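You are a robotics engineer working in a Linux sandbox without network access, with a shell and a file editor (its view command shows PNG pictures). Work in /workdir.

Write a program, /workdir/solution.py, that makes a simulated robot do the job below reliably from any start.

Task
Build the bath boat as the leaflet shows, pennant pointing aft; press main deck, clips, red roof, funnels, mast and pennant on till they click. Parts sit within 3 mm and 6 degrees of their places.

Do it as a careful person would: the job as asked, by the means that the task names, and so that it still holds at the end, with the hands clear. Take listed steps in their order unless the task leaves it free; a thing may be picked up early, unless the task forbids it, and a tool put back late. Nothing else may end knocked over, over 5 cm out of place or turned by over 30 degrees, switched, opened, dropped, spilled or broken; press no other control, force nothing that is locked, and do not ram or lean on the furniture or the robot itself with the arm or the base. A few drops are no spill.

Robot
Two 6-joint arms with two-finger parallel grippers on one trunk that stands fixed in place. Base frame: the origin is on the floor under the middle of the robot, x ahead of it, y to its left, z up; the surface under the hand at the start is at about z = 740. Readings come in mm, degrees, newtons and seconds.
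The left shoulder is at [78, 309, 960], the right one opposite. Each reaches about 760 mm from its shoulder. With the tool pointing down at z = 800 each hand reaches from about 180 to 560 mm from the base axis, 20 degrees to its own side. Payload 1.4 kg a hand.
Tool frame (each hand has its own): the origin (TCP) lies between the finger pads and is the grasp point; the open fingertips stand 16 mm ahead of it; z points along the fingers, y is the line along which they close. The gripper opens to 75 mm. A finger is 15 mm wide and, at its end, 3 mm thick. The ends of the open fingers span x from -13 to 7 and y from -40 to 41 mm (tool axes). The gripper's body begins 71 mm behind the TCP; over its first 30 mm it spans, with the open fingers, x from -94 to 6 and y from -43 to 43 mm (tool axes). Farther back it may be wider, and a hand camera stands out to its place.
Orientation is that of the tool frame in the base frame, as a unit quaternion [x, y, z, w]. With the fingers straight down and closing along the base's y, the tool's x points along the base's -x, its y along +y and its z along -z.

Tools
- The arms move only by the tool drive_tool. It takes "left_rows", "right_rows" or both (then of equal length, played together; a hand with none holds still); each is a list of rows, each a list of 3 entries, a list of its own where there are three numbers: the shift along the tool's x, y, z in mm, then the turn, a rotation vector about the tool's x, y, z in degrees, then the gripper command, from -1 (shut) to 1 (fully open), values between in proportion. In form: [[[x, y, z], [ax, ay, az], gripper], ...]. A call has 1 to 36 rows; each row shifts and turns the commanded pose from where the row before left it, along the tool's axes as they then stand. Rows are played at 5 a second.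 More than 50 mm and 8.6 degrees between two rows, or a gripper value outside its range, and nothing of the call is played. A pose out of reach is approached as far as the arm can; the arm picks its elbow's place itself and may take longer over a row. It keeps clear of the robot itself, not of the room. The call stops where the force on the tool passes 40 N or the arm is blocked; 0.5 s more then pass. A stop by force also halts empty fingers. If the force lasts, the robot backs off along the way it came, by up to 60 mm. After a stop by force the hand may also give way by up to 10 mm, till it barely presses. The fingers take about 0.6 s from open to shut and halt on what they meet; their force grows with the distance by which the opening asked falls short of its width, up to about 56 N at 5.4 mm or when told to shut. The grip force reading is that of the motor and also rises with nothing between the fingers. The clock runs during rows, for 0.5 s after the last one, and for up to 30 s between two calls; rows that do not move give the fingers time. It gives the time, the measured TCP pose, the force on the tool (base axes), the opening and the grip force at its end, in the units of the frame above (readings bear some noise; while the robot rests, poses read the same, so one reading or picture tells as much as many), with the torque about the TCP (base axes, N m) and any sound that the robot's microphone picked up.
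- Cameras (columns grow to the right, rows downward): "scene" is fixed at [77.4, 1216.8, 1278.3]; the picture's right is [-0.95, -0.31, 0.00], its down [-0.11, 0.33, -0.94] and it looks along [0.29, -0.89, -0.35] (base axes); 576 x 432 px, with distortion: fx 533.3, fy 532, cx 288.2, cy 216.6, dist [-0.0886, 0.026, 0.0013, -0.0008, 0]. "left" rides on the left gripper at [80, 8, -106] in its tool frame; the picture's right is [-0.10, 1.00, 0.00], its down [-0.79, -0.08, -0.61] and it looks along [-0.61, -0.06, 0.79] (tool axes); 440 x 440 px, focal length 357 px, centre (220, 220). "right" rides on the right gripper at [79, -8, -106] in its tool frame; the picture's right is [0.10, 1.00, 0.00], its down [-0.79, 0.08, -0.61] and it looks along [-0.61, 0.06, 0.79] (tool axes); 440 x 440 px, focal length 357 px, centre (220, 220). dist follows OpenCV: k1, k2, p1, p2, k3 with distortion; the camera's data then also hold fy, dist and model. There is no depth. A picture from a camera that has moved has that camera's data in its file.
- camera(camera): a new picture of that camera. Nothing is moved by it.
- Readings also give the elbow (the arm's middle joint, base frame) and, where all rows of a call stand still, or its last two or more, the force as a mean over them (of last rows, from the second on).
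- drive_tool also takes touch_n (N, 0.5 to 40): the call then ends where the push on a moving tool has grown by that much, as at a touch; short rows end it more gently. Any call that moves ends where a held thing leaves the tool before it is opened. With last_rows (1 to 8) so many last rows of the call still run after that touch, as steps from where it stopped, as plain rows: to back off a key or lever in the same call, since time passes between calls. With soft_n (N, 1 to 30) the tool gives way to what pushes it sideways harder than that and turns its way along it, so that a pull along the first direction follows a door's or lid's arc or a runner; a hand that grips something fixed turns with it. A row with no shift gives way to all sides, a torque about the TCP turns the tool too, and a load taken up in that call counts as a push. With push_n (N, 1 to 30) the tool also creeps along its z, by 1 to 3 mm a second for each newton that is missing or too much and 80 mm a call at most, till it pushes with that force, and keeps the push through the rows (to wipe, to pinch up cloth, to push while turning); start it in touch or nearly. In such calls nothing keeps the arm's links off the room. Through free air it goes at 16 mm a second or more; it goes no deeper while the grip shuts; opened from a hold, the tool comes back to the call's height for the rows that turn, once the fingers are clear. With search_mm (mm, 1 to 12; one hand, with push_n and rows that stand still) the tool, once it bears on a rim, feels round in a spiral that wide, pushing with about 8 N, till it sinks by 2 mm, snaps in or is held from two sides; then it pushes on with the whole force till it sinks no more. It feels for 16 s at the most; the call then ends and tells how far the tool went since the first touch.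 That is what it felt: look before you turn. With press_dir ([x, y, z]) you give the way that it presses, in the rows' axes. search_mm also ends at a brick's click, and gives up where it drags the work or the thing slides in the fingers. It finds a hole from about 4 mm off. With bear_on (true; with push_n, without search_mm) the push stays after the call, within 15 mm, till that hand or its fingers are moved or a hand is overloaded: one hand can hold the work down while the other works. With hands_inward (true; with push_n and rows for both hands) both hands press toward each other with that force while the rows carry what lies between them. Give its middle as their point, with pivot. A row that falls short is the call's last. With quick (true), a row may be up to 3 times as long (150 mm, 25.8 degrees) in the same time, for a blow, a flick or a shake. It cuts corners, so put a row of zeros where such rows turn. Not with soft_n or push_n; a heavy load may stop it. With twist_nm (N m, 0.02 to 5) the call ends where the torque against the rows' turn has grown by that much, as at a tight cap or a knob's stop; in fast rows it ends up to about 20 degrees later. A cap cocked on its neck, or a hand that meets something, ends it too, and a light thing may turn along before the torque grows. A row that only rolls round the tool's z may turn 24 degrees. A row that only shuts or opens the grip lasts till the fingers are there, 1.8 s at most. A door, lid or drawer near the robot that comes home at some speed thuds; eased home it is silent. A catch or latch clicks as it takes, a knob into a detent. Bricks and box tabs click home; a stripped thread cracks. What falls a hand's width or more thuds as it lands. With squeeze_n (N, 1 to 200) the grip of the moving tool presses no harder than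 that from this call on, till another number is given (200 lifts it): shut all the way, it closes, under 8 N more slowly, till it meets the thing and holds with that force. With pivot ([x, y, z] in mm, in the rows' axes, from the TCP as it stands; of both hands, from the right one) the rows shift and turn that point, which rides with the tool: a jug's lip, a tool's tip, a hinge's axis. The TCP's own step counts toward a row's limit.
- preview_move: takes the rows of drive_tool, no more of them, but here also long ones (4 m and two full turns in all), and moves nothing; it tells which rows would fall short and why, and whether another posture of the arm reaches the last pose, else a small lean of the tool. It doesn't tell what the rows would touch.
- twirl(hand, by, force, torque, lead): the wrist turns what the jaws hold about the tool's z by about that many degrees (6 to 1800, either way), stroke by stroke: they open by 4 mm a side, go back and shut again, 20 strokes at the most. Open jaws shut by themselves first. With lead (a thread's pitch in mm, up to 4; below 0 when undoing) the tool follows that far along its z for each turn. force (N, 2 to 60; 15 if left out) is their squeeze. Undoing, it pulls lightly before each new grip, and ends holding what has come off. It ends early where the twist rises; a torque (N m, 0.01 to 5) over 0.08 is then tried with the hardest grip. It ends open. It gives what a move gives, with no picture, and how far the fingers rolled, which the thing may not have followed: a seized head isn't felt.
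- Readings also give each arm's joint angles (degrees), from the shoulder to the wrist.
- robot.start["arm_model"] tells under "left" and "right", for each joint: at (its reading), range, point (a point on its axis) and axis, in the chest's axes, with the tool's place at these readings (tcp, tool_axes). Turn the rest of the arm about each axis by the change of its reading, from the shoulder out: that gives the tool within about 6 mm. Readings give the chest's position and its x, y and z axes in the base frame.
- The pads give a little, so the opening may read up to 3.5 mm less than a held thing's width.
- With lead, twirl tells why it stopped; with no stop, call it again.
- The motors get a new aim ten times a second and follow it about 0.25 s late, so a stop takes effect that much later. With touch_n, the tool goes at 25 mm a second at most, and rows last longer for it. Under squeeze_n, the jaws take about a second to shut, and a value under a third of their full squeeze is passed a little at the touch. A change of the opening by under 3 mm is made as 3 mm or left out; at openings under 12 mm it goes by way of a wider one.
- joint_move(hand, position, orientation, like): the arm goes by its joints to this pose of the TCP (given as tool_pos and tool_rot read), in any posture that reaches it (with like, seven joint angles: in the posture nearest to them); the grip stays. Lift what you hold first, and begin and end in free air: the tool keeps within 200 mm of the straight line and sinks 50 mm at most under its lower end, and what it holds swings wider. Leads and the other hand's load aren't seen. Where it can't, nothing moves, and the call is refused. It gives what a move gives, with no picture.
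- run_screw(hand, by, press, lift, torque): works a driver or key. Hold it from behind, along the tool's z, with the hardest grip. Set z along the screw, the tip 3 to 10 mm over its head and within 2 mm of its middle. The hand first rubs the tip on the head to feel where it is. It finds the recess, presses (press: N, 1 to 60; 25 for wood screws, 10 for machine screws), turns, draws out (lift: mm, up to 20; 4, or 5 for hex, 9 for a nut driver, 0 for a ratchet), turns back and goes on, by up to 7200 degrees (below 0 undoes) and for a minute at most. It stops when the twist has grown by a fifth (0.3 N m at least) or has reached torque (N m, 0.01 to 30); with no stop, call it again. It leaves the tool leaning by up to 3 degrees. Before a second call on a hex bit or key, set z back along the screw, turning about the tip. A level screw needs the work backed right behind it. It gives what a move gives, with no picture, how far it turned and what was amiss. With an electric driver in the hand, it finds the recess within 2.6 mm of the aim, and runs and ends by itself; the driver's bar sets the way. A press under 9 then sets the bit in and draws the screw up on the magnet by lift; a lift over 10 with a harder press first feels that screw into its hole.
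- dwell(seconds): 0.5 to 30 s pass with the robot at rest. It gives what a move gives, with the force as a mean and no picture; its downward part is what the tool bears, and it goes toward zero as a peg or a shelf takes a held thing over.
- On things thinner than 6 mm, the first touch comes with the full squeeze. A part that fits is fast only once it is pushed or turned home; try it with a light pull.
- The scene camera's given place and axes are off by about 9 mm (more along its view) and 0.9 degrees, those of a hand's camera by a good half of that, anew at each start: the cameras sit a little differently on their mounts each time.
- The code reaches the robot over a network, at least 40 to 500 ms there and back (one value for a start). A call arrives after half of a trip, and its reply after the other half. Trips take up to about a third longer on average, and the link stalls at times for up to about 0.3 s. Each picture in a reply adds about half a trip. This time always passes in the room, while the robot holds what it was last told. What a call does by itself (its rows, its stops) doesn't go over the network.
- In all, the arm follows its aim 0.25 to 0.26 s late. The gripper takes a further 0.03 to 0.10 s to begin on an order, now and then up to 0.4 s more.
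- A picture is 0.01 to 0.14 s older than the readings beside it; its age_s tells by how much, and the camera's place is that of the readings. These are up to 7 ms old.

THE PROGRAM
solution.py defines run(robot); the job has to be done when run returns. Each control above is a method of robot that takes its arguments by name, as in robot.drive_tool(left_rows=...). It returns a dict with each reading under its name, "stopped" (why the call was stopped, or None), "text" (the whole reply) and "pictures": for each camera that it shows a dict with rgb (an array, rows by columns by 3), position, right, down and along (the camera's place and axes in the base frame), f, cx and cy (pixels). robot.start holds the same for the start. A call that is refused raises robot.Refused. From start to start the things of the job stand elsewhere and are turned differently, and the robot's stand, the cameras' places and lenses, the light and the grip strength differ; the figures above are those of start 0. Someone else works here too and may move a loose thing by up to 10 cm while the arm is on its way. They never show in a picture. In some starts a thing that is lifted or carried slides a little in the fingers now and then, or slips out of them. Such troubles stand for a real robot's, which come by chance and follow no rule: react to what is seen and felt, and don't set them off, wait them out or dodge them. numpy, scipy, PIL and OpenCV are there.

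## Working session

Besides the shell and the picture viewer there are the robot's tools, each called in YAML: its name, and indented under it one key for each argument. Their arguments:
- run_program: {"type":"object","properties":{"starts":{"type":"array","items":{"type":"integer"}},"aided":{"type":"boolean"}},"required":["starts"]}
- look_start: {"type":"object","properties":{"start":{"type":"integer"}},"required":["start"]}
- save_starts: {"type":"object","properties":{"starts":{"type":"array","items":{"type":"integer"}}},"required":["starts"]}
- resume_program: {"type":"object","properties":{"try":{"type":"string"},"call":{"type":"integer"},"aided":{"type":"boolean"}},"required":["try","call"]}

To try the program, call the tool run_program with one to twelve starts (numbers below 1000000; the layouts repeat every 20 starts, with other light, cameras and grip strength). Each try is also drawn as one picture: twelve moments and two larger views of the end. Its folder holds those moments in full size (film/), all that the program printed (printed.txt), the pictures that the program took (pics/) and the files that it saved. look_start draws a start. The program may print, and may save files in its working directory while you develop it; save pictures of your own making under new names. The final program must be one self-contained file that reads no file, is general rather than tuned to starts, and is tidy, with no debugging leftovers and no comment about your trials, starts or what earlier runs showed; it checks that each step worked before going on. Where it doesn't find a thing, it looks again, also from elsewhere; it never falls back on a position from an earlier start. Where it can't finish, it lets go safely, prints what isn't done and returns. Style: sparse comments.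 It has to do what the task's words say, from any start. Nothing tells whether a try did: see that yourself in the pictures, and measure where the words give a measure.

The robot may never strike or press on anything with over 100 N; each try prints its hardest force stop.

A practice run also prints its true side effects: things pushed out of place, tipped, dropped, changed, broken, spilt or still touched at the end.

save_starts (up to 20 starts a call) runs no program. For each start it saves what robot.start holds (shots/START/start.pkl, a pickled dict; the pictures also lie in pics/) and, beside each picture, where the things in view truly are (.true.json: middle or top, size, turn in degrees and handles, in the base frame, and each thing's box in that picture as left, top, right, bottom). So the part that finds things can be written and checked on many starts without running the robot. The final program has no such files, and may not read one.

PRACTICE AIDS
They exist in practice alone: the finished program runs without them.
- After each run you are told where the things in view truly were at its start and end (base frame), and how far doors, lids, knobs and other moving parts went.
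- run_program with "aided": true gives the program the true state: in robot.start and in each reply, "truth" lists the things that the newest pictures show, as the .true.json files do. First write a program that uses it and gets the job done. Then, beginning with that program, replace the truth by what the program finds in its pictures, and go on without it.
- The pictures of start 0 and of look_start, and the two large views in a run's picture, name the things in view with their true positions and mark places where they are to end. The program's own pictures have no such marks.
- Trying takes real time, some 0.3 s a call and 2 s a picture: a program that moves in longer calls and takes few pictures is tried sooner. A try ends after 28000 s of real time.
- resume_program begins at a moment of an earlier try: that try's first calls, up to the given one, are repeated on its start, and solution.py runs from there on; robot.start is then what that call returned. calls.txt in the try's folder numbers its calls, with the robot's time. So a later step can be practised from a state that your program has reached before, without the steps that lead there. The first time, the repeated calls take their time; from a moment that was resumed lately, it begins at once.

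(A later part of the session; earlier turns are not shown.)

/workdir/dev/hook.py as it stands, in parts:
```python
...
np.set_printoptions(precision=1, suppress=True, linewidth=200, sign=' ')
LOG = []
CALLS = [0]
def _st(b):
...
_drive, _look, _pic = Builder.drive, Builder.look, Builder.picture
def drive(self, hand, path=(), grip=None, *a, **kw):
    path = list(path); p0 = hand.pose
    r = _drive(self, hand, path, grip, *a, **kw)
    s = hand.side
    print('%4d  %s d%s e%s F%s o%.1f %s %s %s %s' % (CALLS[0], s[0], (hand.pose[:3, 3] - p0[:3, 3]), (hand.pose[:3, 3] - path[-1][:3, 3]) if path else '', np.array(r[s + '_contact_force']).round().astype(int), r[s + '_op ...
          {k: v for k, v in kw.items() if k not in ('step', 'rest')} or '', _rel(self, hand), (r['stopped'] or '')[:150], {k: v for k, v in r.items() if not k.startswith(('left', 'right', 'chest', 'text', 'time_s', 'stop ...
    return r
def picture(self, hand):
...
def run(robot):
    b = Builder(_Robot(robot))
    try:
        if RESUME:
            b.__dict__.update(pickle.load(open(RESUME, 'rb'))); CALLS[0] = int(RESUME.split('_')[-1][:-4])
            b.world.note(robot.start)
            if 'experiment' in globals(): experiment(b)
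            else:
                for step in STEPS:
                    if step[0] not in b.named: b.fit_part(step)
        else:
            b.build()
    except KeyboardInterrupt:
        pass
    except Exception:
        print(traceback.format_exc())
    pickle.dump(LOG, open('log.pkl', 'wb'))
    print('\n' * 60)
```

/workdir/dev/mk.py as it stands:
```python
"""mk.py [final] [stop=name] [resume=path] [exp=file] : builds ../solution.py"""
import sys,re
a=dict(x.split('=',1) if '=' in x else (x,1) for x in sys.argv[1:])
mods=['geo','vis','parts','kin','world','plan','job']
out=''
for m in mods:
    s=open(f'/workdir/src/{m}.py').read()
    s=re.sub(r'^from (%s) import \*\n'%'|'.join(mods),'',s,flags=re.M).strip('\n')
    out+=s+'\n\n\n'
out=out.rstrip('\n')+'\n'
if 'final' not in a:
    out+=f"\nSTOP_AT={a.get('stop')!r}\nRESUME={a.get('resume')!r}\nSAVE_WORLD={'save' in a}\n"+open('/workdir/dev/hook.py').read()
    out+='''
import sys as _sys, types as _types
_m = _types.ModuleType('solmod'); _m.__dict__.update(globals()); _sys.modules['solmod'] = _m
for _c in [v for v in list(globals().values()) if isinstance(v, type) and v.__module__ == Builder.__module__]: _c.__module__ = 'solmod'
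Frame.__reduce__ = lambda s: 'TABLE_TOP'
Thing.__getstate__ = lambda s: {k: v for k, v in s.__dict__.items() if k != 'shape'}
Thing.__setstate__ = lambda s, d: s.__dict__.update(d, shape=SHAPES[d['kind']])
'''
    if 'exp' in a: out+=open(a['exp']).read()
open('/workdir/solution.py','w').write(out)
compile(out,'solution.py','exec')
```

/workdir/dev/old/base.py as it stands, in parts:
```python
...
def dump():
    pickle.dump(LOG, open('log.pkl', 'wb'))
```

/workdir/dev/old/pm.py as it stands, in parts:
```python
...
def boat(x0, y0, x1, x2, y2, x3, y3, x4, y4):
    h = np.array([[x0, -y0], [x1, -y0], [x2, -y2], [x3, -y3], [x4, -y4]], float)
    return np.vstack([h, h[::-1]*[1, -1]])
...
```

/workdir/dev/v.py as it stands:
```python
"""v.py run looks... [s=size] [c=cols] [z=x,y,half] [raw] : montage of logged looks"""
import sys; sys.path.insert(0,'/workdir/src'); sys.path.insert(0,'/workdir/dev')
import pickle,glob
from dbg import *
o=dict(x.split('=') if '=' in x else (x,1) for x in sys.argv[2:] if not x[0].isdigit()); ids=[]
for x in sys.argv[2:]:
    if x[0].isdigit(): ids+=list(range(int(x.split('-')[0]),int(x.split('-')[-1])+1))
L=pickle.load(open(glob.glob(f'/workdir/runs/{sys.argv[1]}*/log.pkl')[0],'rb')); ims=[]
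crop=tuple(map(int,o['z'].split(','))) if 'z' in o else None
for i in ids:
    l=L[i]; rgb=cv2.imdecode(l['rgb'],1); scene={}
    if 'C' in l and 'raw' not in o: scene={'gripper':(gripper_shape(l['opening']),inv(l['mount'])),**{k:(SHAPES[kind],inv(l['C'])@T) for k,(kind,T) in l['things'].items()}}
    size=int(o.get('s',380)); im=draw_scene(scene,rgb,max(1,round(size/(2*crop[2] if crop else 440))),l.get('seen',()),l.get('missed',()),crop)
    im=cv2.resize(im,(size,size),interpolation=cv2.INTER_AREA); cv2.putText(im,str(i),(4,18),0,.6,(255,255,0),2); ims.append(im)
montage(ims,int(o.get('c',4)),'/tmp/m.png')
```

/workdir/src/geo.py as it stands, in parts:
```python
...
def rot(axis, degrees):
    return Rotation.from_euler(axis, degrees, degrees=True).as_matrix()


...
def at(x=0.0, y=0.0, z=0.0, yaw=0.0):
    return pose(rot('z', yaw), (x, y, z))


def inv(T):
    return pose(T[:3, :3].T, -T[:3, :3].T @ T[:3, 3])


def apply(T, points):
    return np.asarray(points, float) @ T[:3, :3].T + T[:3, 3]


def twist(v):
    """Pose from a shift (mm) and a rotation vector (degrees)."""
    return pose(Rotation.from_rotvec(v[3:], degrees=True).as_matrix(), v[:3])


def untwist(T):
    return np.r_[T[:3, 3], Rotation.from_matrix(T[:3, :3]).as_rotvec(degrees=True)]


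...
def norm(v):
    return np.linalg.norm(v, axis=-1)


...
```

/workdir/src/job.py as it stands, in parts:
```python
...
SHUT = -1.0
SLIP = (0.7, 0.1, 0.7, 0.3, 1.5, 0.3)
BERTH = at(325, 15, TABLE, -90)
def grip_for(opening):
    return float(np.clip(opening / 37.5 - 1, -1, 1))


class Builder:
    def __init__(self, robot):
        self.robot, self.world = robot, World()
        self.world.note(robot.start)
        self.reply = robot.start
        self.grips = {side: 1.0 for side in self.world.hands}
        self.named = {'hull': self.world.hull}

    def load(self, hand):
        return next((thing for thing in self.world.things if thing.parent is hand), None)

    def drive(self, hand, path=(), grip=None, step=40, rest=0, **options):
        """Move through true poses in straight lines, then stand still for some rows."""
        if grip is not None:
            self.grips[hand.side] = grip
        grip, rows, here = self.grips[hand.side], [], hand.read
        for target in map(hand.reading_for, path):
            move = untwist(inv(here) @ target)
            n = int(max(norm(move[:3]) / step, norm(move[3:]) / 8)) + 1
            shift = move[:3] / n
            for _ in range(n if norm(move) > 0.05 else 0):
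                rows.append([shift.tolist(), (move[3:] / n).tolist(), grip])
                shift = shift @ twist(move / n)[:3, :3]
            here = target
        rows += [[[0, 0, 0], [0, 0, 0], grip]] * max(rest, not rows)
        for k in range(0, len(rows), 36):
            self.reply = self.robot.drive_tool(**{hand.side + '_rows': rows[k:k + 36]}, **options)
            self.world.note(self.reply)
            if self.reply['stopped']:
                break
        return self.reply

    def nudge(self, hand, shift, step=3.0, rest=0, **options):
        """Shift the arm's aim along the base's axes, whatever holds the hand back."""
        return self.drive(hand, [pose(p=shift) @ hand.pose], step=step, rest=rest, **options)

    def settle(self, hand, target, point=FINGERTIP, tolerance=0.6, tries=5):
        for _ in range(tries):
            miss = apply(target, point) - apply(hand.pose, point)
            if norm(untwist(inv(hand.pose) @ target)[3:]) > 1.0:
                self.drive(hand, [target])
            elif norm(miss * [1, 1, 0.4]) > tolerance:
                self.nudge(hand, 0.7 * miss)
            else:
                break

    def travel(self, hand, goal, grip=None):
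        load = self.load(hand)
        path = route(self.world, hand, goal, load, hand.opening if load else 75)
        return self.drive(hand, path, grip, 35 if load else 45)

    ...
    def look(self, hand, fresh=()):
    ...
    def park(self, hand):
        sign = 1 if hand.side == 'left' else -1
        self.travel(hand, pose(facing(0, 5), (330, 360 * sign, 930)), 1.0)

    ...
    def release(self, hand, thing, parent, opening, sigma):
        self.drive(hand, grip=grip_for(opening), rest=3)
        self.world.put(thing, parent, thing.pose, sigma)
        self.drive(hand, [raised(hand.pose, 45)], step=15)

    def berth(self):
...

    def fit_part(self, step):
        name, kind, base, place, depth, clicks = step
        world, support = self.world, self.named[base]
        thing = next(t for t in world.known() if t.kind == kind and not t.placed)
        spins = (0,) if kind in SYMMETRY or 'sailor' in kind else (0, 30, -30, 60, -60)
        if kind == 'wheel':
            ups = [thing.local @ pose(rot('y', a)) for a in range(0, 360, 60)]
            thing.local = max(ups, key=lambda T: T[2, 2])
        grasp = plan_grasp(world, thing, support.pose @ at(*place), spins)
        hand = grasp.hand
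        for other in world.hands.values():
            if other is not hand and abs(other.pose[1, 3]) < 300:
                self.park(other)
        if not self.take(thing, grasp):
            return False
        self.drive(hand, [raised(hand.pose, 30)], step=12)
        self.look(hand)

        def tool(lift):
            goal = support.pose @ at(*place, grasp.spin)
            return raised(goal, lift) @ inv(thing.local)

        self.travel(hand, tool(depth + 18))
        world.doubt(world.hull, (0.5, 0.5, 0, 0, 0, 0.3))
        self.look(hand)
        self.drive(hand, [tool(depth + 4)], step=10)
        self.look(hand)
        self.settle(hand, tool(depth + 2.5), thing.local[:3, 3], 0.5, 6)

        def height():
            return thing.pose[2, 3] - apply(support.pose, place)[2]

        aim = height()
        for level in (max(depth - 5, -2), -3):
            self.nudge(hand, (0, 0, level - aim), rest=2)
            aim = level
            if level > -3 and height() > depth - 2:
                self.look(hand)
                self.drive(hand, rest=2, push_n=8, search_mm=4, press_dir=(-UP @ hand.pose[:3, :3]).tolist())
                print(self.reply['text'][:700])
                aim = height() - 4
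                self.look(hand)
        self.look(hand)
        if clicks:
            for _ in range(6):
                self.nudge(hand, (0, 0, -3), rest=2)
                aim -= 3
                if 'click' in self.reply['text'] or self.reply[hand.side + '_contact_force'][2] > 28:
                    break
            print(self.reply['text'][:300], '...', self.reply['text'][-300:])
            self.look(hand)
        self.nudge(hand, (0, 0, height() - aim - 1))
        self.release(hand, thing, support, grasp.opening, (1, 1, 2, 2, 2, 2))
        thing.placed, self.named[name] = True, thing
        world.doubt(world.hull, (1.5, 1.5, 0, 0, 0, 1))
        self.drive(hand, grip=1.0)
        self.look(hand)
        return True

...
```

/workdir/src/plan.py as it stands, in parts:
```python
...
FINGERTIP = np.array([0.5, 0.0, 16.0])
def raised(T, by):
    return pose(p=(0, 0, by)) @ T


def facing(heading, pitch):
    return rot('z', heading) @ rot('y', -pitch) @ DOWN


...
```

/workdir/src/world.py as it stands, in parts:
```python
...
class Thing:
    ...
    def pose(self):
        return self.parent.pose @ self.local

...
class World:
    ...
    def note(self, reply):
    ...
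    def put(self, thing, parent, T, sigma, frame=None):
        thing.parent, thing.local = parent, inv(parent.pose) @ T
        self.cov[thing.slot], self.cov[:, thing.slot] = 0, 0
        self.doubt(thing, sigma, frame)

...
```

```bash
cd /workdir; grep -v '^$' runs/011_start0/printed.txt | sed -n '52,260p' | grep -Ev '^(left_|right_|chest|left joints|time_s)' | cut -c1-200
```

```text
  55  l d[ -96.  -295.4   -1.2] e[ 0.7 -0.8  1.8] F[ 1  0  2] o47.0  rel [ 0.7  0.6 26.8 -0.1  0.1 -0.2]  
  56 LOOK#22 l motor:51 hull:58 MISS[] slip[ 0.2 -0.  -0.2  0.  -0.2 -0. ] rel [ 0.2  1.  26.   0.2  0.2 -0.1] 0.2s
  57  l d[ -1.1   0.6 -14.8] e[-0.1  0.3  0.2] F[ 0  0  2] o47.0  rel [-0.4 -0.1 11.2  0.2  0.2  0. ]  
  58 LOOK#23 l motor:47 hull:55 MISS[] slip[-0.1  0.   0.  -0.   1.8 -0. ] rel [-0.6 -0.3 10.7 -1.5  0.3 -0.1] 0.2s
  59  l d[-1.8 -0.3 -2.6] e[-1.5  0.2 -1.4] F[ 4 -2 -2] o47.0  rel [-0.1 -1.7  8.1 -0.4 -0.2  0.3]  
  60  l d[ 2.  -0.   1.1] e[ 0.9  0.1  0.2] F[-1  1 -2] o47.0  rel [-0.   0.4  9.3 -0.3 -0.4  0.4]  
  61  l d[-0.1  0.1 -5.1] e[-0.1  0.1  2.1] F[-1  0  1] o47.0  rel [-0.1  0.3  4.1 -0.2 -0.3  0.5]  
  62  l d[-1.3 -0.2 -4.1] e[-1.3 -0.2  0.9] F[ 1  1  3] o47.0  rel [ 0.1 -0.9  0.  -0.2 -0.3  0.4]  
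  63 LOOK#24 l motor:54 hull:57 MISS[] slip[-0.1 -0.   0.3  0.   1.3 -0.1] rel [-0.5 -0.9 -0.6 -1.5 -0.3  0.4] 0.2s
  64  l d[ 0.2  0.2  0.1] e[ 0.2  0.2 -1.3] F[-2  1  2] o47.0  rel [-0.7 -0.7 -0.5 -1.5 -0.3  0.4]  
  65  l d[ 0.3 -0.2  0. ] e F[-1  0  1] o61.2  rel [-0.5 -0.5 -0.5 -1.6 -0.3  0.4]  
  66  l d[-0.7  1.4 42.6] e[-0.7  1.4 -2.4] F[ 3 -2 -2] o61.2    
  67  l d[-0.1 -0.5  0.2] e F[-1  0 -1] o75.1    
  68 LOOK#25 l hull:56 motor:66 MISS[]   0.2s
   PLACED motor [-0.2 -0.9 -1.4 -3.2 -0.3 -0.3] hull [ 325.7   18.8  740.3] -89.8
===== ballast call 68 t 82.2
   grasp ballast 2 left yaw 0 pitch 0 spin 0 at [  0.   0.  10.] gap 3.0 thing [ 421.7  452.1  744.7] -89.9
  69  l d[  99.1  378.9    7.6] e[ 1.9  0.3  3.8] F[ 0  0  2] o75.1    
  70 LOOK#26 l cabin:95 balla:62 clip:70 MISS[]   0.1s
  71  l d[ -3.3  -1.5 -26.1] e[-0.9 -1.8 -1.3] F[ 1 -1  2] o75.1    
  72  l d[  1.3   3.7 -23.7] e[ 0.4  1.9  0. ] F[ 0  0  1] o75.1    
  73 LOOK#27 l cabin:71 balla:56 MISS[]   0.1s
  74  l d[-0.1 -0.   0. ] e[ 0.4  0.5  0.3] F[-2 -1  1] o75.1    
  75  l d[-0.3  0.1 -0.7] e F[-1 -2  2] o61.2    
  76  l d[-2.7 -1.2 28.4] e[-2.7 -1.2 -1.6] F[ 0  1 -2] o61.2    
  77 LOOK#28 l balla:81 cabin:75 MISS[] slip[ 0.2  0.1 -0.1 -0.  -0.6 -0. ]  0.1s
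  78  l d[ -94.1 -466.5   -3.2] e[-1.3 -0.5 -0.2] F[ 1  0  0] o61.2  rel [ 0.4 -1.3 24.8  0.1  0.1 -0. ]  
  79 LOOK#29 l balla:57 hull:50 motor:45 green:96 MISS[] slip[-0.   0.1  0.  -0.1  0.1 -0. ] rel [-0.4 -2.1 23.3  0.1  0.5 -0.1] 0.2s
  80  l d[  2.6   0.5 -12.4] e[ 0.5  0.7 -0.1] F[ 1  0  1] o61.2  rel [-0.7  0.6 10.9  0.3 -0.   0.1]  
  81 LOOK#30 l balla:56 motor:47 MISS[] slip[-0.1  0.1  0.1 -0.1  0.2 -0. ] rel [-0.8  0.6 10.8  0.1  0.1  0.1] 0.2s
  82  l d[-0.2  0.6 -0.7] e[ 0.3  1.2  0.2] F[-1  0  0] o61.2  rel [-1.5  0.4 10.1  0.1  0.2  0.1]  
  83  l d[ 0.1 -1.2 -0.6] e[ 0.4 -0.2 -0.1] F[-4  4  0] o61.2  rel [-0.2  0.4  9.6 -0.1  0.2  0. ]  
  84  l d[ 0.3 -0.3  0.2] e[ 0.6 -0.2  0.2] F[-3  2 -1] o61.2  rel [ 0.1  0.7  9.8 -0.1  0.1  0. ]  
  85  l d[ 0.1  0.  -0. ] e[ 0.6 -0.1  0.2] F[-3  2  0] o61.2  rel [ 0.1  0.8  9.8 -0.1  0.1  0. ]  
  86  l d[-0.2  0.3 -0.2] e[ 0.4  0.2 -0. ] F[ 0  0 -1] o61.2  rel [-0.2  0.6  9.6 -0.1  0.1  0. ]  
  87  l d[-1.   0.1 -0.7] e[-0.5  0.2 -0.6] F[ 3 -4 -1] o61.2  rel [-0.3 -0.3  8.9 -0.1  0.2  0. ]  
  88  l d[-0.8 -0.1 -1.1] e[-0.8 -0.1  5.8] F[ 3 -4 10] o61.2  rel [-0.2 -1.1  7.8 -0.1  0.2  0. ]  
  89 LOOK#31 l balla:59 hull:43 motor:47 MISS[] slip[-0.2  0.1  0.3 -0.2 -0.1 -0.1] rel [-1.   0.6  7.4  0.1  0.5  0.2] 0.2s
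  90  l d[-0.3 -1.1 -0.6] e F[ 3 -2  9] o61.2 {'push_n': 8, 'search_mm': 4, 'press_dir': [-0.012902077550041122, -0.0013179290262520735, 0.9999158961922622]} rel [-0.6  0.1  6.8 -0.3  1.9 -0.2]  {'the
left 
  91 LOOK#32 l balla:57 hull:44 motor:46 MISS[] slip[-0.1  0.1  0.1 -0.1 -0.2 -0.1] rel [-2.   1.1  6.4 -0.   2.2  0. ] 0.2s
  92  l d[-0.5  0.4 -1.4] e[-0.5  0.4  4.4] F[ 3 -2 19] o61.2  rel [-2.5  0.6  5.  -0.2  2.2 -0. ]  
  93 LOOK#33 l balla:58 motor:44 MISS[] slip[-0.   0.   0.  -0.1 -0.1 -0.1] rel [-2.3  1.5  5.6  0.   2.3  0.1] 0.2s
  94  l d[-0.  -0.7  1.5] e[-0.  -0.7 -6.1] F[-1  3  6] o61.2  rel [-1.5  1.4  7.2  0.1  2.   0.1]  
  95  l d[ 1.5 -4.7 -1.5] e F[-2  2  3] o75.1  rel [ 3.7  3.   5.6  0.3  0.8 -0.1]  
  96  l d[ 1.4 -1.1 42.1] e[ 1.4 -1.1 -2.9] F[-2  2 -1] o75.1    
  97  l d[ 0.2 -0.3 -0. ] e F[-1  0 -1] o75.1    
  98 LOOK#34 l hull:54 green:67 MISS['motor 1', 'ballast 2']   0.2s
   PLACED ballast [ 3.7  3.   5.6  0.3  0.8 -0.1] hull [ 325.8   19.2  740.3] -89.7
===== deck call 98 t 128.7
   grasp deck 3 left yaw 0 pitch 30 spin 0 at [-32.   0.   8.] gap 5.7 thing [ 625.7  365.4  744.6] -89.8
  99  l d[282.1 414.1  -7.2] e[-5.  -1.1 -0.4] F[-4 -1  1] o75.1    
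 100 LOOK#35 l deck:75 MISS[]   0.2s
 101  l d[  5.6  -2.6 -22.5] e[-0.6 -1.6 -1.3] F[-2  0  2] o75.1    
 102  l d[  1.4   2.  -23.5] e[ 0.8  0.4  0.2] F[-4  0  2] o75.1    
 103 LOOK#36 l deck:61 clip:85 MISS[]   0.2s
 104  l d[ 0.3 -0.3 -0.8] e[ 0.8  0.3 -0.2] F[-4 -1  2] o75.1    
 105  l d[ 0.1  0.4  0.2] e[ 0.8  0.6  0.2] F[ 3  0  2] o75.1    
 106  l d[ 0.1 -0.3  0.6] e[ 0.9  0.2  0.8] F[ 7  2  1] o75.1    
 107  l d[-0.2 -0.7 -0.5] e[ 0.7 -0.4  0.1] F[ 4  1  1] o75.1    
 108  l d[-0.1 -0.  -0.1] e[ 0.7 -0.2  0.2] F[ 4  0  1] o75.1    
 109  l d[-0.8  0.1  0.1] e F[ 0  0  0] o67.3    
 110  l d[-3.2 -1.  25.4] e[-3.2 -1.  -4.6] F[ 0  0 -2] o67.3    
 111 LOOK#37 l deck:64 MISS[] slip[ 0.6 -0.  -0.1 -0.1  0.2 -0.1]  0.1s
 112  l d[-295.3 -362.9   34.2] e[ 0.8  2.6  1.5] F[ 0 -1  0] o67.3  rel [-2.7  0.4 28.3 -0.3  0.3 -0.3]  
 113 LOOK#38 l deck:57 hull:43 sun:52 funne:85 wheel:79 crown:84 MISS[] slip[ 0.1 -0.   0.1 -0.   0.2 -0. ] rel [-2.7 -0.3 27.5 -0.5  0.5 -0.2] 0.2s
 114  l d[  0.1  -2.7 -15.1] e[ 0.3 -0.2 -0.2] F[-3  4  0] o67.3  rel [ 0.2  0.4 12.8  0.  -0.   0.3]  
 115 LOOK#39 l deck:58 hull:48 crown:44 MISS['funnel 16'] slip[ 0.   0.   0.   0.   0.1 -0. ] rel [ 0.5  0.8 12.9 -0.  -0.1  0.4] 0.2s
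 116  l d[-1.  -0.2 -0.3] e[-0.4 -0.6  0.7] F[ 2 -1 -1] o67.3  rel [ 0.7 -0.2 12.6  0.1 -0.1  0.4]  
 117  l d[-0.3  0.7 -1.7] e[-0.4  0.2 -0.9] F[ 0  0  0] o67.3  rel [-0.1 -0.5 10.9 -0.1 -0.   0.5]  
 118  l d[ 1.4 -0.4 -7.6] e[ 1.4 -0.4 -0.8] F[-2  2  1] o67.3  rel [ 0.3  1.   3.2 -0.1 -0.   0.5]  
 119  l d[ 2.1 -0.6 -2.9] e[ 2.1 -0.6  4.1] F[-1 -1 11] o67.3  rel [ 1.   3.3  0.5  0.5 -0.1  0.5]  
 120 LOOK#40 l deck:49 hull:66 funne:71 MISS['crown 20'] slip[-0.1  0.  -0.1 -0.  -0.6  0. ] rel [ 0.5  2.  -0.4  0.8  0.   0.2] 0.2s
 121  l d[-0.1  0.2 -1.6] e[-0.1  0.2  1.4] F[-3  4 17] o67.3  rel [ 0.3  1.9 -1.9  1.   0.   0.3]  {'heard': 'snap'}
 122  l d[ 0.1  0.2 -0.4] e[ 0.1  0.2  2.6] F[-5  3 22] o67.3  rel [ 0.1  2.  -2.5  1.1  0.2  0.2]  
 123  l d[ 0.1  0.4 -1.2] e[ 0.1  0.4  1.8] F[-6  4 28] o67.3  rel [-0.4  2.3 -3.7  1.3  0.3  0.4]  
 124  l d[-0.6  0.8 -2.7] e[-0.6  0.8  0.3] F[-7  4 28] o67.3  rel [-1.2  1.6 -6.5  1.2  0.5  0.2]  
 125 LOOK#41 l deck:48 hull:44 MISS['crown 20'] slip[ 0.1  0.  -0.1 -0.1  0.7  0.1] rel [ 0.   3.8 -3.4  0.9  0.3  0.4] 0.2s
 126  l d[ 1.7 -1.6  4.3] e[ 1.7 -1.6 -6.2] F[-5  4  8] o67.3  rel [ 1.8  5.5  1.2  1.1 -0.1  0.4]  
 127  l d[ 0.6 -0.6 -0.4] e F[-2  0  9] o74.8  rel [ 2.5  6.2  0.9  1.4 -0.3  0.4]  
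 128  l d[-2.   1.8 40.6] e[-2.   1.8 -4.4] F[-1  1 -2] o75.1    
 129  l d[ 0.  0.  0.] e F[ 0  0 -1] o75.1    
 130 LOOK#42 l hull:84 funne:54 funne:64 crown:42 MISS['deck 3']   0.3s
   PLACED deck [ 2.5  6.2  0.9  1.4 -0.3  0.4] hull [ 327.9   19.2  740.3] -89.8
===== wheel call 130 t 164.2
   grasp wheel 4 left yaw 1 pitch 10 spin 0 at [  0.   0.  10.] gap 15.6 thing [ 449.8  274.1  774.5] -89.4
 131  l d[ 128.6  243.5    7.7] e[ 1.9  0.2 -0.8] F[-2  0  0] o75.1    
 132 LOOK#43 l wheel:50 cabin:54 clip:50 clip:54 MISS[]   0.2s
 133  l d[ -5.    1.3 -19.7] e[-2.5  1.5  0.7] F[ 0  0  0] o16.5    
 134  l d[  2.   -3.3 -25.5] e[-0.5 -1.8  0.2] F[ 0  0  2] o16.5    
 135 LOOK#44 l wheel:63 clip:51 clip:55 MISS[]   0.1s
 136  l d[ 0.4  0.6  0. ] e F[-1  1  1] o1.7    
 137  l d[-0.9 -0.2 26.1] e[-0.9 -0.2 -3.9] F[ 4 -1 -1] o1.7    
 138 LOOK#45 l wheel:70 cabin:66 clip:55 clip:67 MISS[] slip[-0.5 -0.1 -0.   0.  -0.2 -0.1]  0.2s
 139  l d[-119.7 -129.9    5.2] e[ 1.7 -2.9  1.1] F[ 0  0  1] o1.7  rel [ 2.9  1.4 36.1  0.1 -0.2  0.2]  
 140 LOOK#46 l wheel:65 hull:48 MISS[] slip[ 0.1  0.   0.1 -0.   0.2  0. ] rel [ 2.7 -0.2 36.  -0.2 -0.1  0.3] 0.2s
 141  l d[ -0.5   2.8 -14.7] e[-0.4  0.1  0.4] F[ 2 -1  1] o1.7  rel [-0.  -0.5 21.4  0.1 -0.1 -0.1]  
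 142 LOOK#47 l wheel:65 hull:48 deck:44 MISS[] slip[ 0.1 -0.  -0.3  0.1 -0.2  0. ] rel [-0.  -1.1 21.5  0.2 -0.2 -0.2] 0.2s
 143  l d[ 0.5  0.3 -1.4] e[-0.1  0.3  0. ] F[ 0 -1  1] o1.7  rel [-0.3 -0.6 20.1  0.2 -0.2 -0.2]  
 144  l d[ 0.5 -0.2  0.2] e[ 0.2  0.   0.6] F[-2  0  0] o1.7  rel [-0.1  0.  20.3  0.3 -0.2 -0.2]  
 145  l d[-1.2  0.8 -8.2] e[-1.2  0.8  0.1] F[ 0  0  1] o1.7  rel [-1.  -1.2 12.1  0.2 -0.1 -0.2]  
 146  l d[  0.5  -1.  -11.8] e[ 0.5 -1.   3.2] F[-2  0  9] o1.7  rel [ 0.1 -0.6  0.3  0.2 -0.2 -0.3]  
 147 LOOK#48 l wheel:70 hull:54 MISS[] slip[ 0.2 -0.  -0.1  0.1  0.2 -0. ] rel [-0.  -0.7  0.9  0.1 -0.4 -0.2] 0.2s
 148  l d[ 0.5  0.3  0.6] e[ 0.5  0.3 -2.3] F[ 1 -2  3] o1.7  rel [-0.3 -0.1  1.4  0.2 -0.5 -0.1]  
 149  l d[-0.5  0.5 -0.8] e F[ 1 -1  1] o16.5  rel [-0.7 -0.7  0.6  0.2 -0.5 -0.1]  
 150  l d[-0.8  0.7 42.1] e[-0.8  0.7 -2.9] F[ 0  0 -1] o16.5    
 151  l d[-0.3 -0.1  0.3] e F[ 0  0 -1] o75.1    
 152 LOOK#49 l hull:51 wheel:62 MISS[]   0.2s
   PLACED wheel [-1.4 -1.6  1.4 -0.2 -4.8  0.6] hull [ 328.6   19.4  740.3] -89.9
===== port clip call 152 t 187.2
   grasp clip 5 left yaw 0 pitch 5 spin 0 at [  0.    3.5  10. ] gap 2.1 thing [ 529.4  326.5  746.8] -89.9
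 153  l d[209.3 176.8 -19.1] e[ 2.1 -1.5  1.4] F[-8  0  0] o75.1    
 154 LOOK#50 l cabin:51 clip:63 clip:81 MISS[]   0.1s
 155  l d[ -4.5  -0.7 -19.4] e[-1.9 -1.1  2.2] F[ 7  0 -1] o38.9    
 156  l d[  3.    0.1 -26.4] e[ 1.1 -1.   0.8] F[ 3  0  1] o38.9    
 157 LOOK#51 l clip:49 clip:66 MISS[]   0.1s
 158  l d[-2.   2.9 -2.7] e[-1.1  1.3 -2.1] F[-2 -1  1] o38.9    
 159  l d[ 0.4 -0.3  0.8] e[-0.2  0.1 -0.5] F[ 0  0  0] o38.9    
 160  l d[ 1.3  0.3  2. ] e F[-2  0  1] o24.9    
 161  l d[  0.4   2.2  26.9] e[ 0.4  2.2 -3.1] F[ 8  1 -2] o24.9    
 162 LOOK#52 l clip:77 clip:63 MISS[] slip[-1.5 -0.  -1.1  0.  -1.5  0. ]  0.1s
 163  l d[-160.8 -179.3   29.5] e[ 0.7  1.7  4.2] F[ 1  0  0] o24.6  rel [-1.6  0.6 29.2  0.2 -0.2 -0.3]  
 164 LOOK#53 l clip:47 hull:70 wheel:74 MISS[] slip[-0.2 -0.   0.   0.   1.5 -0.1] rel [-2.5  0.7 28.9 -1.3 -0.2 -0.1] 0.2s
 165  l d[ -2.3  -3.  -19.3] e[-0.7 -0.5 -1.4] F[ 4 -2 -1] o24.6  rel [ 0.3 -0.9  9.6 -0.2  0.3  0.1]  
 166 LOOK#54 l hull:68 wheel:74 MISS['clip 5'] slip[ 0. -0.  0.  0.  0.  0.] rel [-0.9 -0.9  9.  -0.3  0.4  0.2] 0.2s
 167  l d[ 1.3 -0.8  0.1] e[ 0.7 -0.2 -0.2] F[-2  2  1] o24.6  rel [-0.1  0.5  9.2 -0.2  0.2  0. ]  
 168  l d[-1.2 -0.6 -0.4] e[-0.8 -0.5 -0.7] F[ 1  0  1] o24.6  rel [ 0.5 -0.7  8.7 -0.2  0.2  0. ]  
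 169  l d[ 0.  0.  0.] e[-0.5 -0.4 -0.5] F[ 1  0  0] o24.6  rel [ 0.5 -0.7  8.7 -0.2  0.2  0. ]  
 170  l d[ 0.4  0.8 -0.2] e[-0.1  0.5 -0.7] F[ 1 -1  0] o24.6  rel [-0.3 -0.3  8.6 -0.2  0.2  0.1]  
 171  l d[ 0.1  0.3  0.4] e[-0.1  0.5 -0.2] F[ 0  0 -2] o24.6  rel [-0.6 -0.2  9.  -0.2  0.2  0.2]  
 172  l d[ 0.1  0.  -0. ] e[-0.   0.4 -0.4] F[-1  0 -1] o24.6  rel [-0.6 -0.1  9.  -0.2  0.2  0.2]  
 173  l d[ 0.3 -1.2 -4.5] e[ 0.3 -1.2  2.5] F[ 0  1  2] o24.6  rel [ 0.6  0.2  4.5 -0.2  0.2  0.1]  
 174  l d[-0.6  0.6 -3.6] e[-0.6  0.6  1.4] F[ 0 -1  4] o24.6  rel [-0.  -0.3  0.9 -0.   0.3  0.1]  
 175 LOOK#55 l clip:57 hull:65 MISS['wheel 4'] slip[-0.2 -0.   0.1 -0.1  1.6  0.1] rel [-0.4  0.5  1.1 -1.6  0.4 -0.1] 0.2s
 176  l d[-0.5 -0.3 -0.8] e[-0.5 -0.3  2.2] F[  1   1  11] o24.6  rel [-0.  -0.1  0.3 -1.7  0.4 -0.1]  
 177  l d[ 0.   1.5 -1.4] e[ 0.   1.5  1.6] F[  0   0  14] o24.6  rel [-1.5 -0.1 -1.1 -1.7  0.4 -0.1]  
 178  l d[-0.6  0.2 -1.7] e[-0.6  0.2  1.3] F[-1  2 18] o24.6  rel [-1.9 -0.7 -2.8 -1.8  0.8 -0.2]  
 179  l d[-0.4  0.5 -1.4] e[-0.4  0.5  1.6] F[-2  4 24] o24.6  rel [-2.5 -1.2 -4.2 -2.1  0.9 -0.1]  
 180  l d[ 0.1  0.8 -1.6] e[ 0.1  0.8  1.4] F[  0   4  27] o24.9  rel [-3.4 -1.2 -5.8 -2.3  1.  -0.1]  
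 181  l d[-2.2  1.  -2. ] e[-2.2  1.   1. ] F[  1   4  29] o24.9  rel [-4.4 -3.7 -7.7 -2.8  1.1 -0.2]  
 182 LOOK#56 l clip:53 MISS['wheel 4'] slip[ 0.1 -0.   0.1  0.   0.1 -0.1] rel [-4.4 -3.8 -7.8 -2.9  1.  -0.2] 0.2s
 183  l d[ 2.9 -2.4  4.4] e[ 2.9 -2.4 -7.8] F[  2   0  12] o24.9  rel [-1.8 -0.5 -3.4 -2.1  0.6 -0.4]  
 184  l d[-0.3  1.1  1.3] e F[  2   1  13] o39.7  rel [-3.  -0.8 -2.1 -2.   0.8 -0.2]  
 185  l d[ 2.3 -1.8 39.9] e[ 2.3 -1.8 -5.1] F[-4  2  0] o40.0    
 186  l d[-0.5  0.4  0.1] e F[ 3 -1  0] o74.8    
 187 LOOK#57 l hull:70 wheel:42 clip:73 MISS[]   0.2s
   PLACED port clip [-0.8  0.1  0.5 -3.5  1.1  1.7] hull [ 327.8   16.   740.4] -90.3
===== starboard clip call 187 t 223.3
   grasp clip 6 left yaw 0 pitch 15 spin 0 at [ 0.  -3.5 10. ] gap 2.3 thing [ 529.5  386.6  746.5] -90.0
 188  l d[149.  237.5 -21. ] e[-1.2 -1.1  0.8] F[-6 -1  1] o74.8    
 189 LOOK#58 l cabin:90 clip:76 MISS[]   0.1s
 190  l d[  2.3  -1.1 -22.8] e[ 1.2 -1.2 -1.3] F[-1  0  2] o40.0    
 191  l d[ -2.   -0.5 -23. ] e[-0.9 -1.7  0.7] F[-4  0  3] o40.0    
 192 LOOK#59 l cabin:88 clip:65 MISS[]   0.1s
 193  l d[ 0.2 -0.3 -0. ] e F[-4 -1  1] o24.9    
 194  l d[-0.   0.4 26.2] e[-0.   0.4 -3.8] F[ 0  0 -1] o24.9    
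 195 LOOK#60 l clip:91 cabin:93 MISS[] slip[ 0.  -0.   0.   0.  -3.   0.1]  0.1s
 196  l d[-241.7 -240.8   30.8] e[-2.3  1.   2.6] F[-3  3  0] o24.9  rel [-0.9 -2.5 27.6  0.  -0.2 -0.5]  
 197 LOOK#61 l clip:57 hull:60 wheel:46 clip:56 MISS[] slip[ 0.  0.  0. -0. -1.  0.] rel [-1.4 -1.7 27.4  1.  -0.2 -0.3] 0.2s
 198  l d[  2.5  -0.6 -17. ] e[ 0.6  0.8 -0.6] F[-2  2  0] o24.9  rel [-1.   0.6 10.4  0.3  0.3 -0. ]  
 199 LOOK#62 l hull:60 deck:42 clip:69 MISS['clip 6'] slip[ 0. -0.  0.  0.  0. -0.] rel [-1.2  0.9 10.5  0.3  0.3  0.1] 0.2s
```

View /workdir/runs/011_start0/film.png

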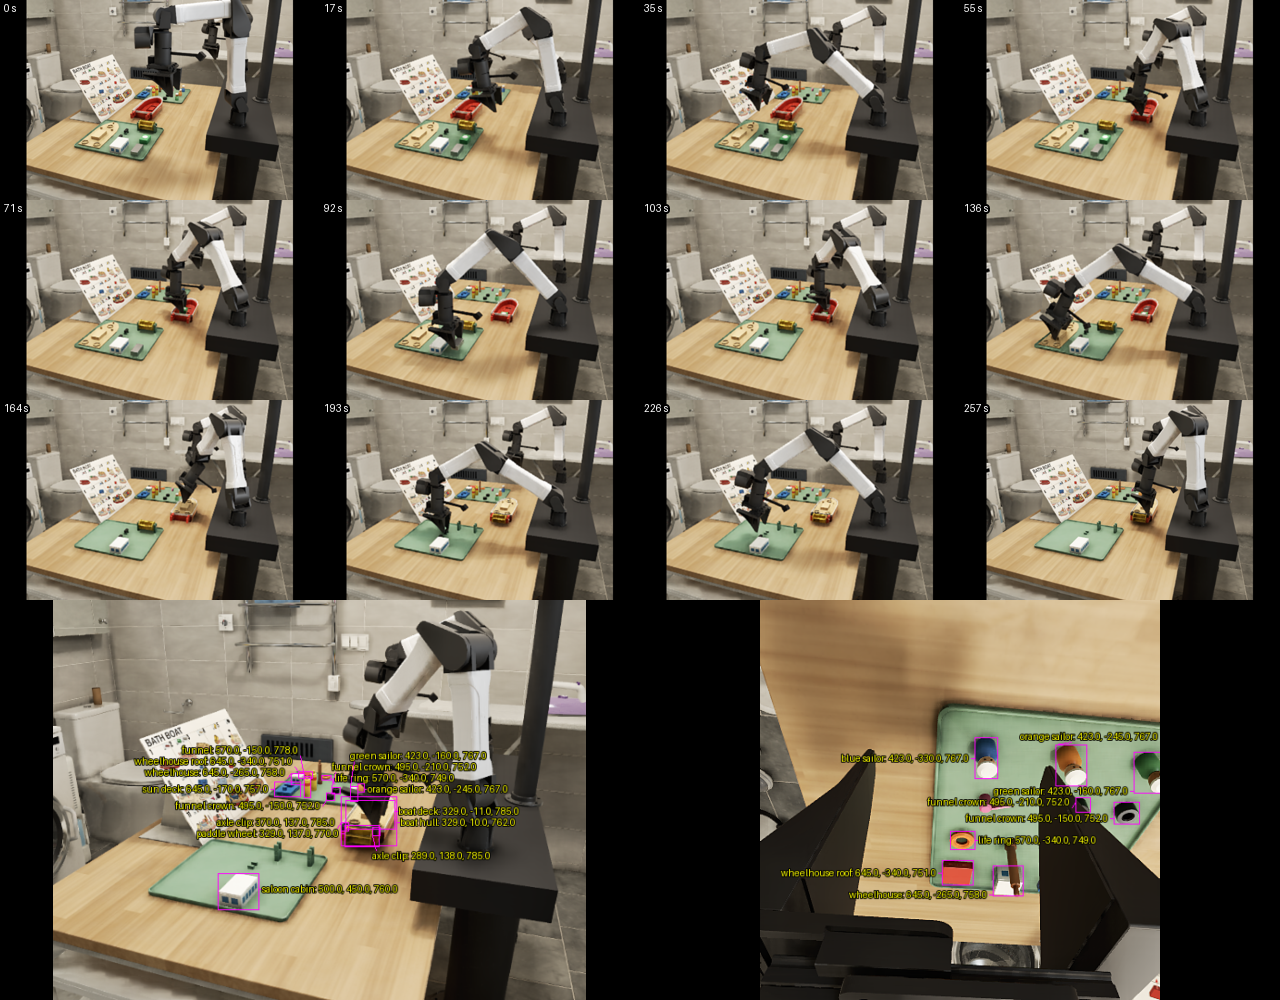

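```bash
cd /workdir; export OMP_NUM_THREADS=1 OPENBLAS_NUM_THREADS=1; grep -E '^  90 ' runs/011_start0/printed.txt | cut -c150-900; python3 dev/v.py 011 25 29 30 31 34 40 42 54 55 56 57 65 s=440 c=4
```

```text
922622]} rel [-0.6  0.1  6.8 -0.3  1.9 -0.2]  {'the left tool went since the first touch': [0.4, 0.4, -0.8]}
```

View /tmp/m.png

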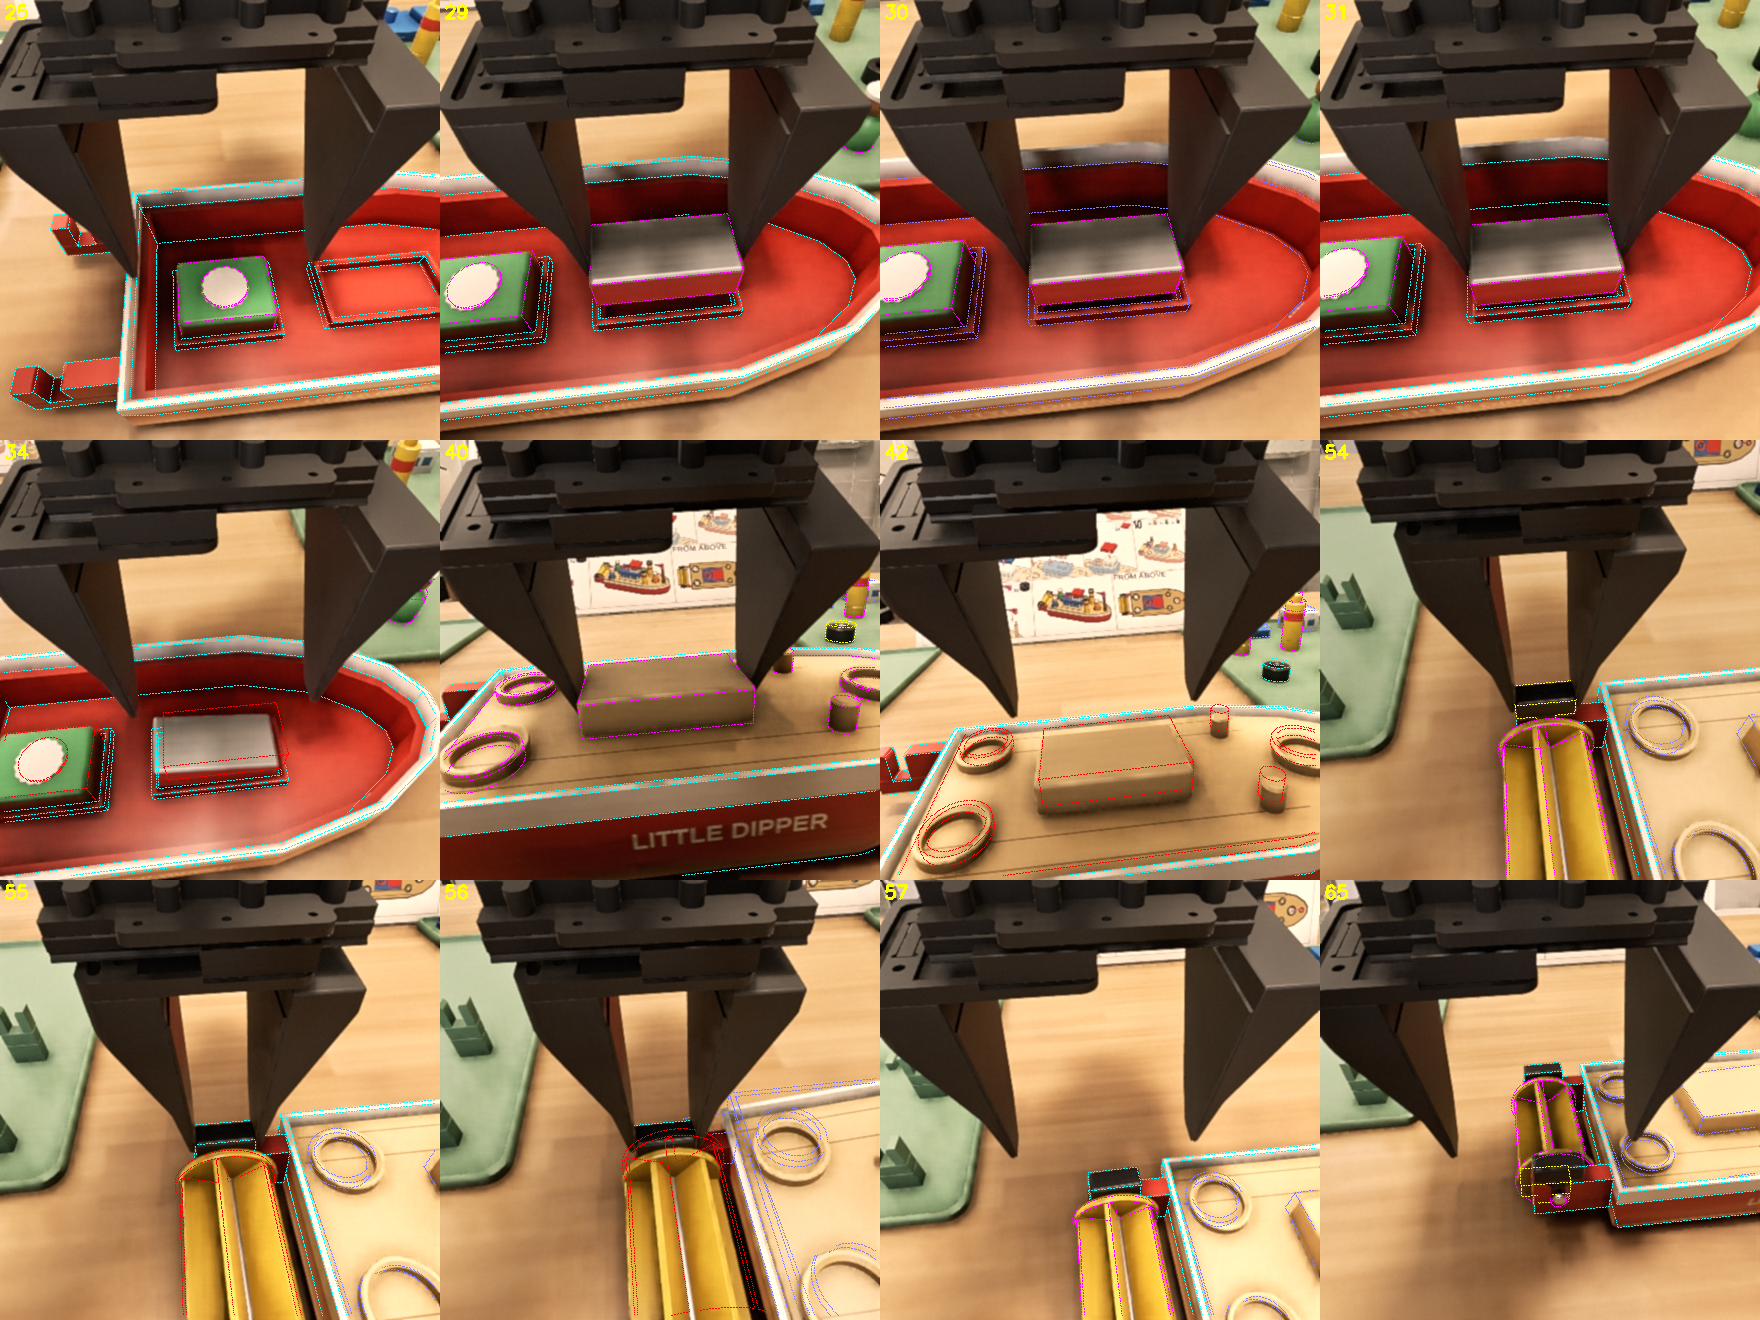

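```bash
cd /workdir; sed -n 89,91p runs/011_start0/calls.txt; python3 - <<'EOF'
p='src/job.py'; s=open(p).read()
old=s[s.index("    def drive("):s.index("    def settle(")]
new='''    def drive(self, hand, path=(), grip=None, step=40, rest=0, touching=False):
        """Move through true poses in straight lines, then stand still for some rows.

        In free air a move starts from the reading; after a touch it starts from where the arm was aimed."""
        if grip is not None:
            self.grips[hand.side] = grip
        grip, rows, here = self.grips[hand.side], [], self.aims.pop(hand.side, hand.read)
        for target in map(hand.reading_for, path):
            move = untwist(inv(here) @ target)
            n = int(max(norm(move[:3]) / step, norm(move[3:]) / 8)) + 1
            shift = move[:3] / n
            for _ in range(n if norm(move) > 0.05 else 0):
                rows.append([shift.tolist(), (move[3:] / n).tolist(), grip])
                shift = shift @ twist(move / n)[:3, :3]
            here = target
        rows += [[[0, 0, 0], [0, 0, 0], grip]] * max(rest, not rows)
        for k in range(0, len(rows), 36):
            self.reply = self.robot.drive_tool(**{hand.side + '_rows': rows[k:k + 36]})
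            self.world.note(self.reply)
            self.clicked |= 'snap' in self.reply.get('heard', '')
            if self.reply['stopped']:
                return False
        if touching:
            self.aims[hand.side] = here
        return True

    def force(self, hand):
        return np.array(self.reply.get(hand.side + '_mean force', self.reply[hand.side + '_contact_force']))

'''
s=s.replace(old,new)
s=s.replace("self.nudge(hand, 0.7 * miss)","self.drive(hand, [pose(p=0.7 * miss) @ hand.pose])")
s=s.replace("        self.named = {'hull': self.world.hull}\n","        self.named = {'hull': self.world.hull}\n        self.aims, self.clicked, self.steadying = {}, False, None\n")
old=s[s.index("        self.settle(hand, tool(depth + 2.5), thing"):s.index("        self.release(hand, thing, support")]
new='''
        def height():
            return thing.pose[2, 3] - apply(support.pose, place)[2]

        self.clicked = False
        for k in range(10):
            shift = pose(p=0.5 * np.sqrt(max(k - 1, 0)) * rot('z', 137.5 * k)[0])
            self.settle(hand, shift @ tool(depth + 2.2), thing.local[:3, 3], 0.5, 5)
            start = raised(hand.pose, -height())
            self.drive(hand, [raised(start, max(depth - 6, -3))], step=3, rest=1, touching=True)
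            if height() < depth - 2:
                self.drive(hand, [raised(start, -3)], step=4, rest=2, touching=True)
                break
            self.drive(hand, [shift @ tool(depth + 3)], step=5)
            self.look(hand)
        self.look(hand)
        for deeper in range(6, 25, 3) if clicks else ():
            if self.clicked or self.force(hand)[2] > 31:
                break
            self.drive(hand, [raised(start, -deeper)], step=3, rest=2, touching=True)
        self.drive(hand, [raised(start, -0.5)], step=5, rest=1, touching=True)
        self.look(hand)
'''
s=s.replace(old,new)
s=s.replace('''        self.drive(hand, grip=grip_for(opening), rest=3)
        self.world.put(thing, parent, thing.pose, sigma)
''','''        self.world.put(thing, parent, thing.pose, sigma)
        self.drive(hand, grip=grip_for(opening), rest=3, touching=True)
''')
s=s.replace('''        for other in world.hands.values():
            if other is not hand and abs(other.pose[1, 3]) < 300:
                self.park(other)
''','''        other = next(h for h in world.hands.values() if h is not hand)
        if self.steadying and (kind != 'clip' or self.steadying is hand):
            self.park(self.steadying)
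            self.steadying = None
        if kind == 'clip' and not self.steadying:
            self.steady(other)
        elif not self.steadying and abs(other.pose[1, 3]) < 300:
            self.park(other)
''')
s=s.replace('''    def fit_part(self, step):
''','''    def steady(self, hand):
        """Hold the bow down, so that pressing on the stern's forks does not tip the boat."""
        def tool(lift):
            R = facing(0, 5)
            return pose(R, apply(self.named['deck'].pose, (65, 0, 4.3 + lift)) - R @ FINGERTIP)

        self.travel(hand, tool(40), 1.0)
        self.look(hand)
        self.drive(hand, [tool(10)], SHUT, step=10, rest=2)
        self.settle(hand, tool(8), tolerance=1.5)
        self.drive(hand, [tool(-8)], step=4, rest=2, touching=True)
        self.steadying = hand

    def fit_part(self, step):
''')
s=s.replace("        thing.placed, self.named[name] = True, thing\n","        world.put(thing, support, support.pose @ at(*place, grasp.spin), (0.7, 0.7, 2, 0.5, 0.5, 1))\n        thing.placed, self.named[name] = True, thing\n")
s=s.replace("SLIP = (0.7, 0.1, 0.7, 0.3, 1.5, 0.3)","SLIP = (0.4, 0.1, 0.4, 0.2, 0.4, 0.2)")
open(p,'w').write(s)
p='dev/hook.py'; s=open(p).read()
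s=s.replace("    r = _drive(self, hand, path, grip, *a, **kw)\n","    ok = _drive(self, hand, path, grip, *a, **kw); r = self.reply\n    if hand.side in self.aims: PUSH.append((hand.side, self.aims[hand.side], hand.read, self.force(hand), r[hand.side + '_wrist_torque'], CALLS[0]))\n")
s=s.replace("""'pictures', 'truth'))} or ''))
    return r""","""'pictures', 'truth'))} or ''))
    return ok""")
s=s.replace("{k: v for k, v in kw.items() if k not in ('step', 'rest')} or ''","'T' if kw.get('touching') else ''")
s=s.replace("LOG = []\n","LOG = []; PUSH = []\n").replace("    pickle.dump(LOG, open('log.pkl', 'wb'))\n","    pickle.dump(LOG, open('log.pkl', 'wb')); pickle.dump(PUSH, open('push.pkl', 'wb'))\n")
s=s.replace("print('\\n' * 60)","print('.' + ' ' * 4000 + '.')")
open(p,'w').write(s)
EOF
python3 dev/mk.py
```

```text
89 105.3 s camera
90 122.3 s drive_tool
91 122.4 s camera
```

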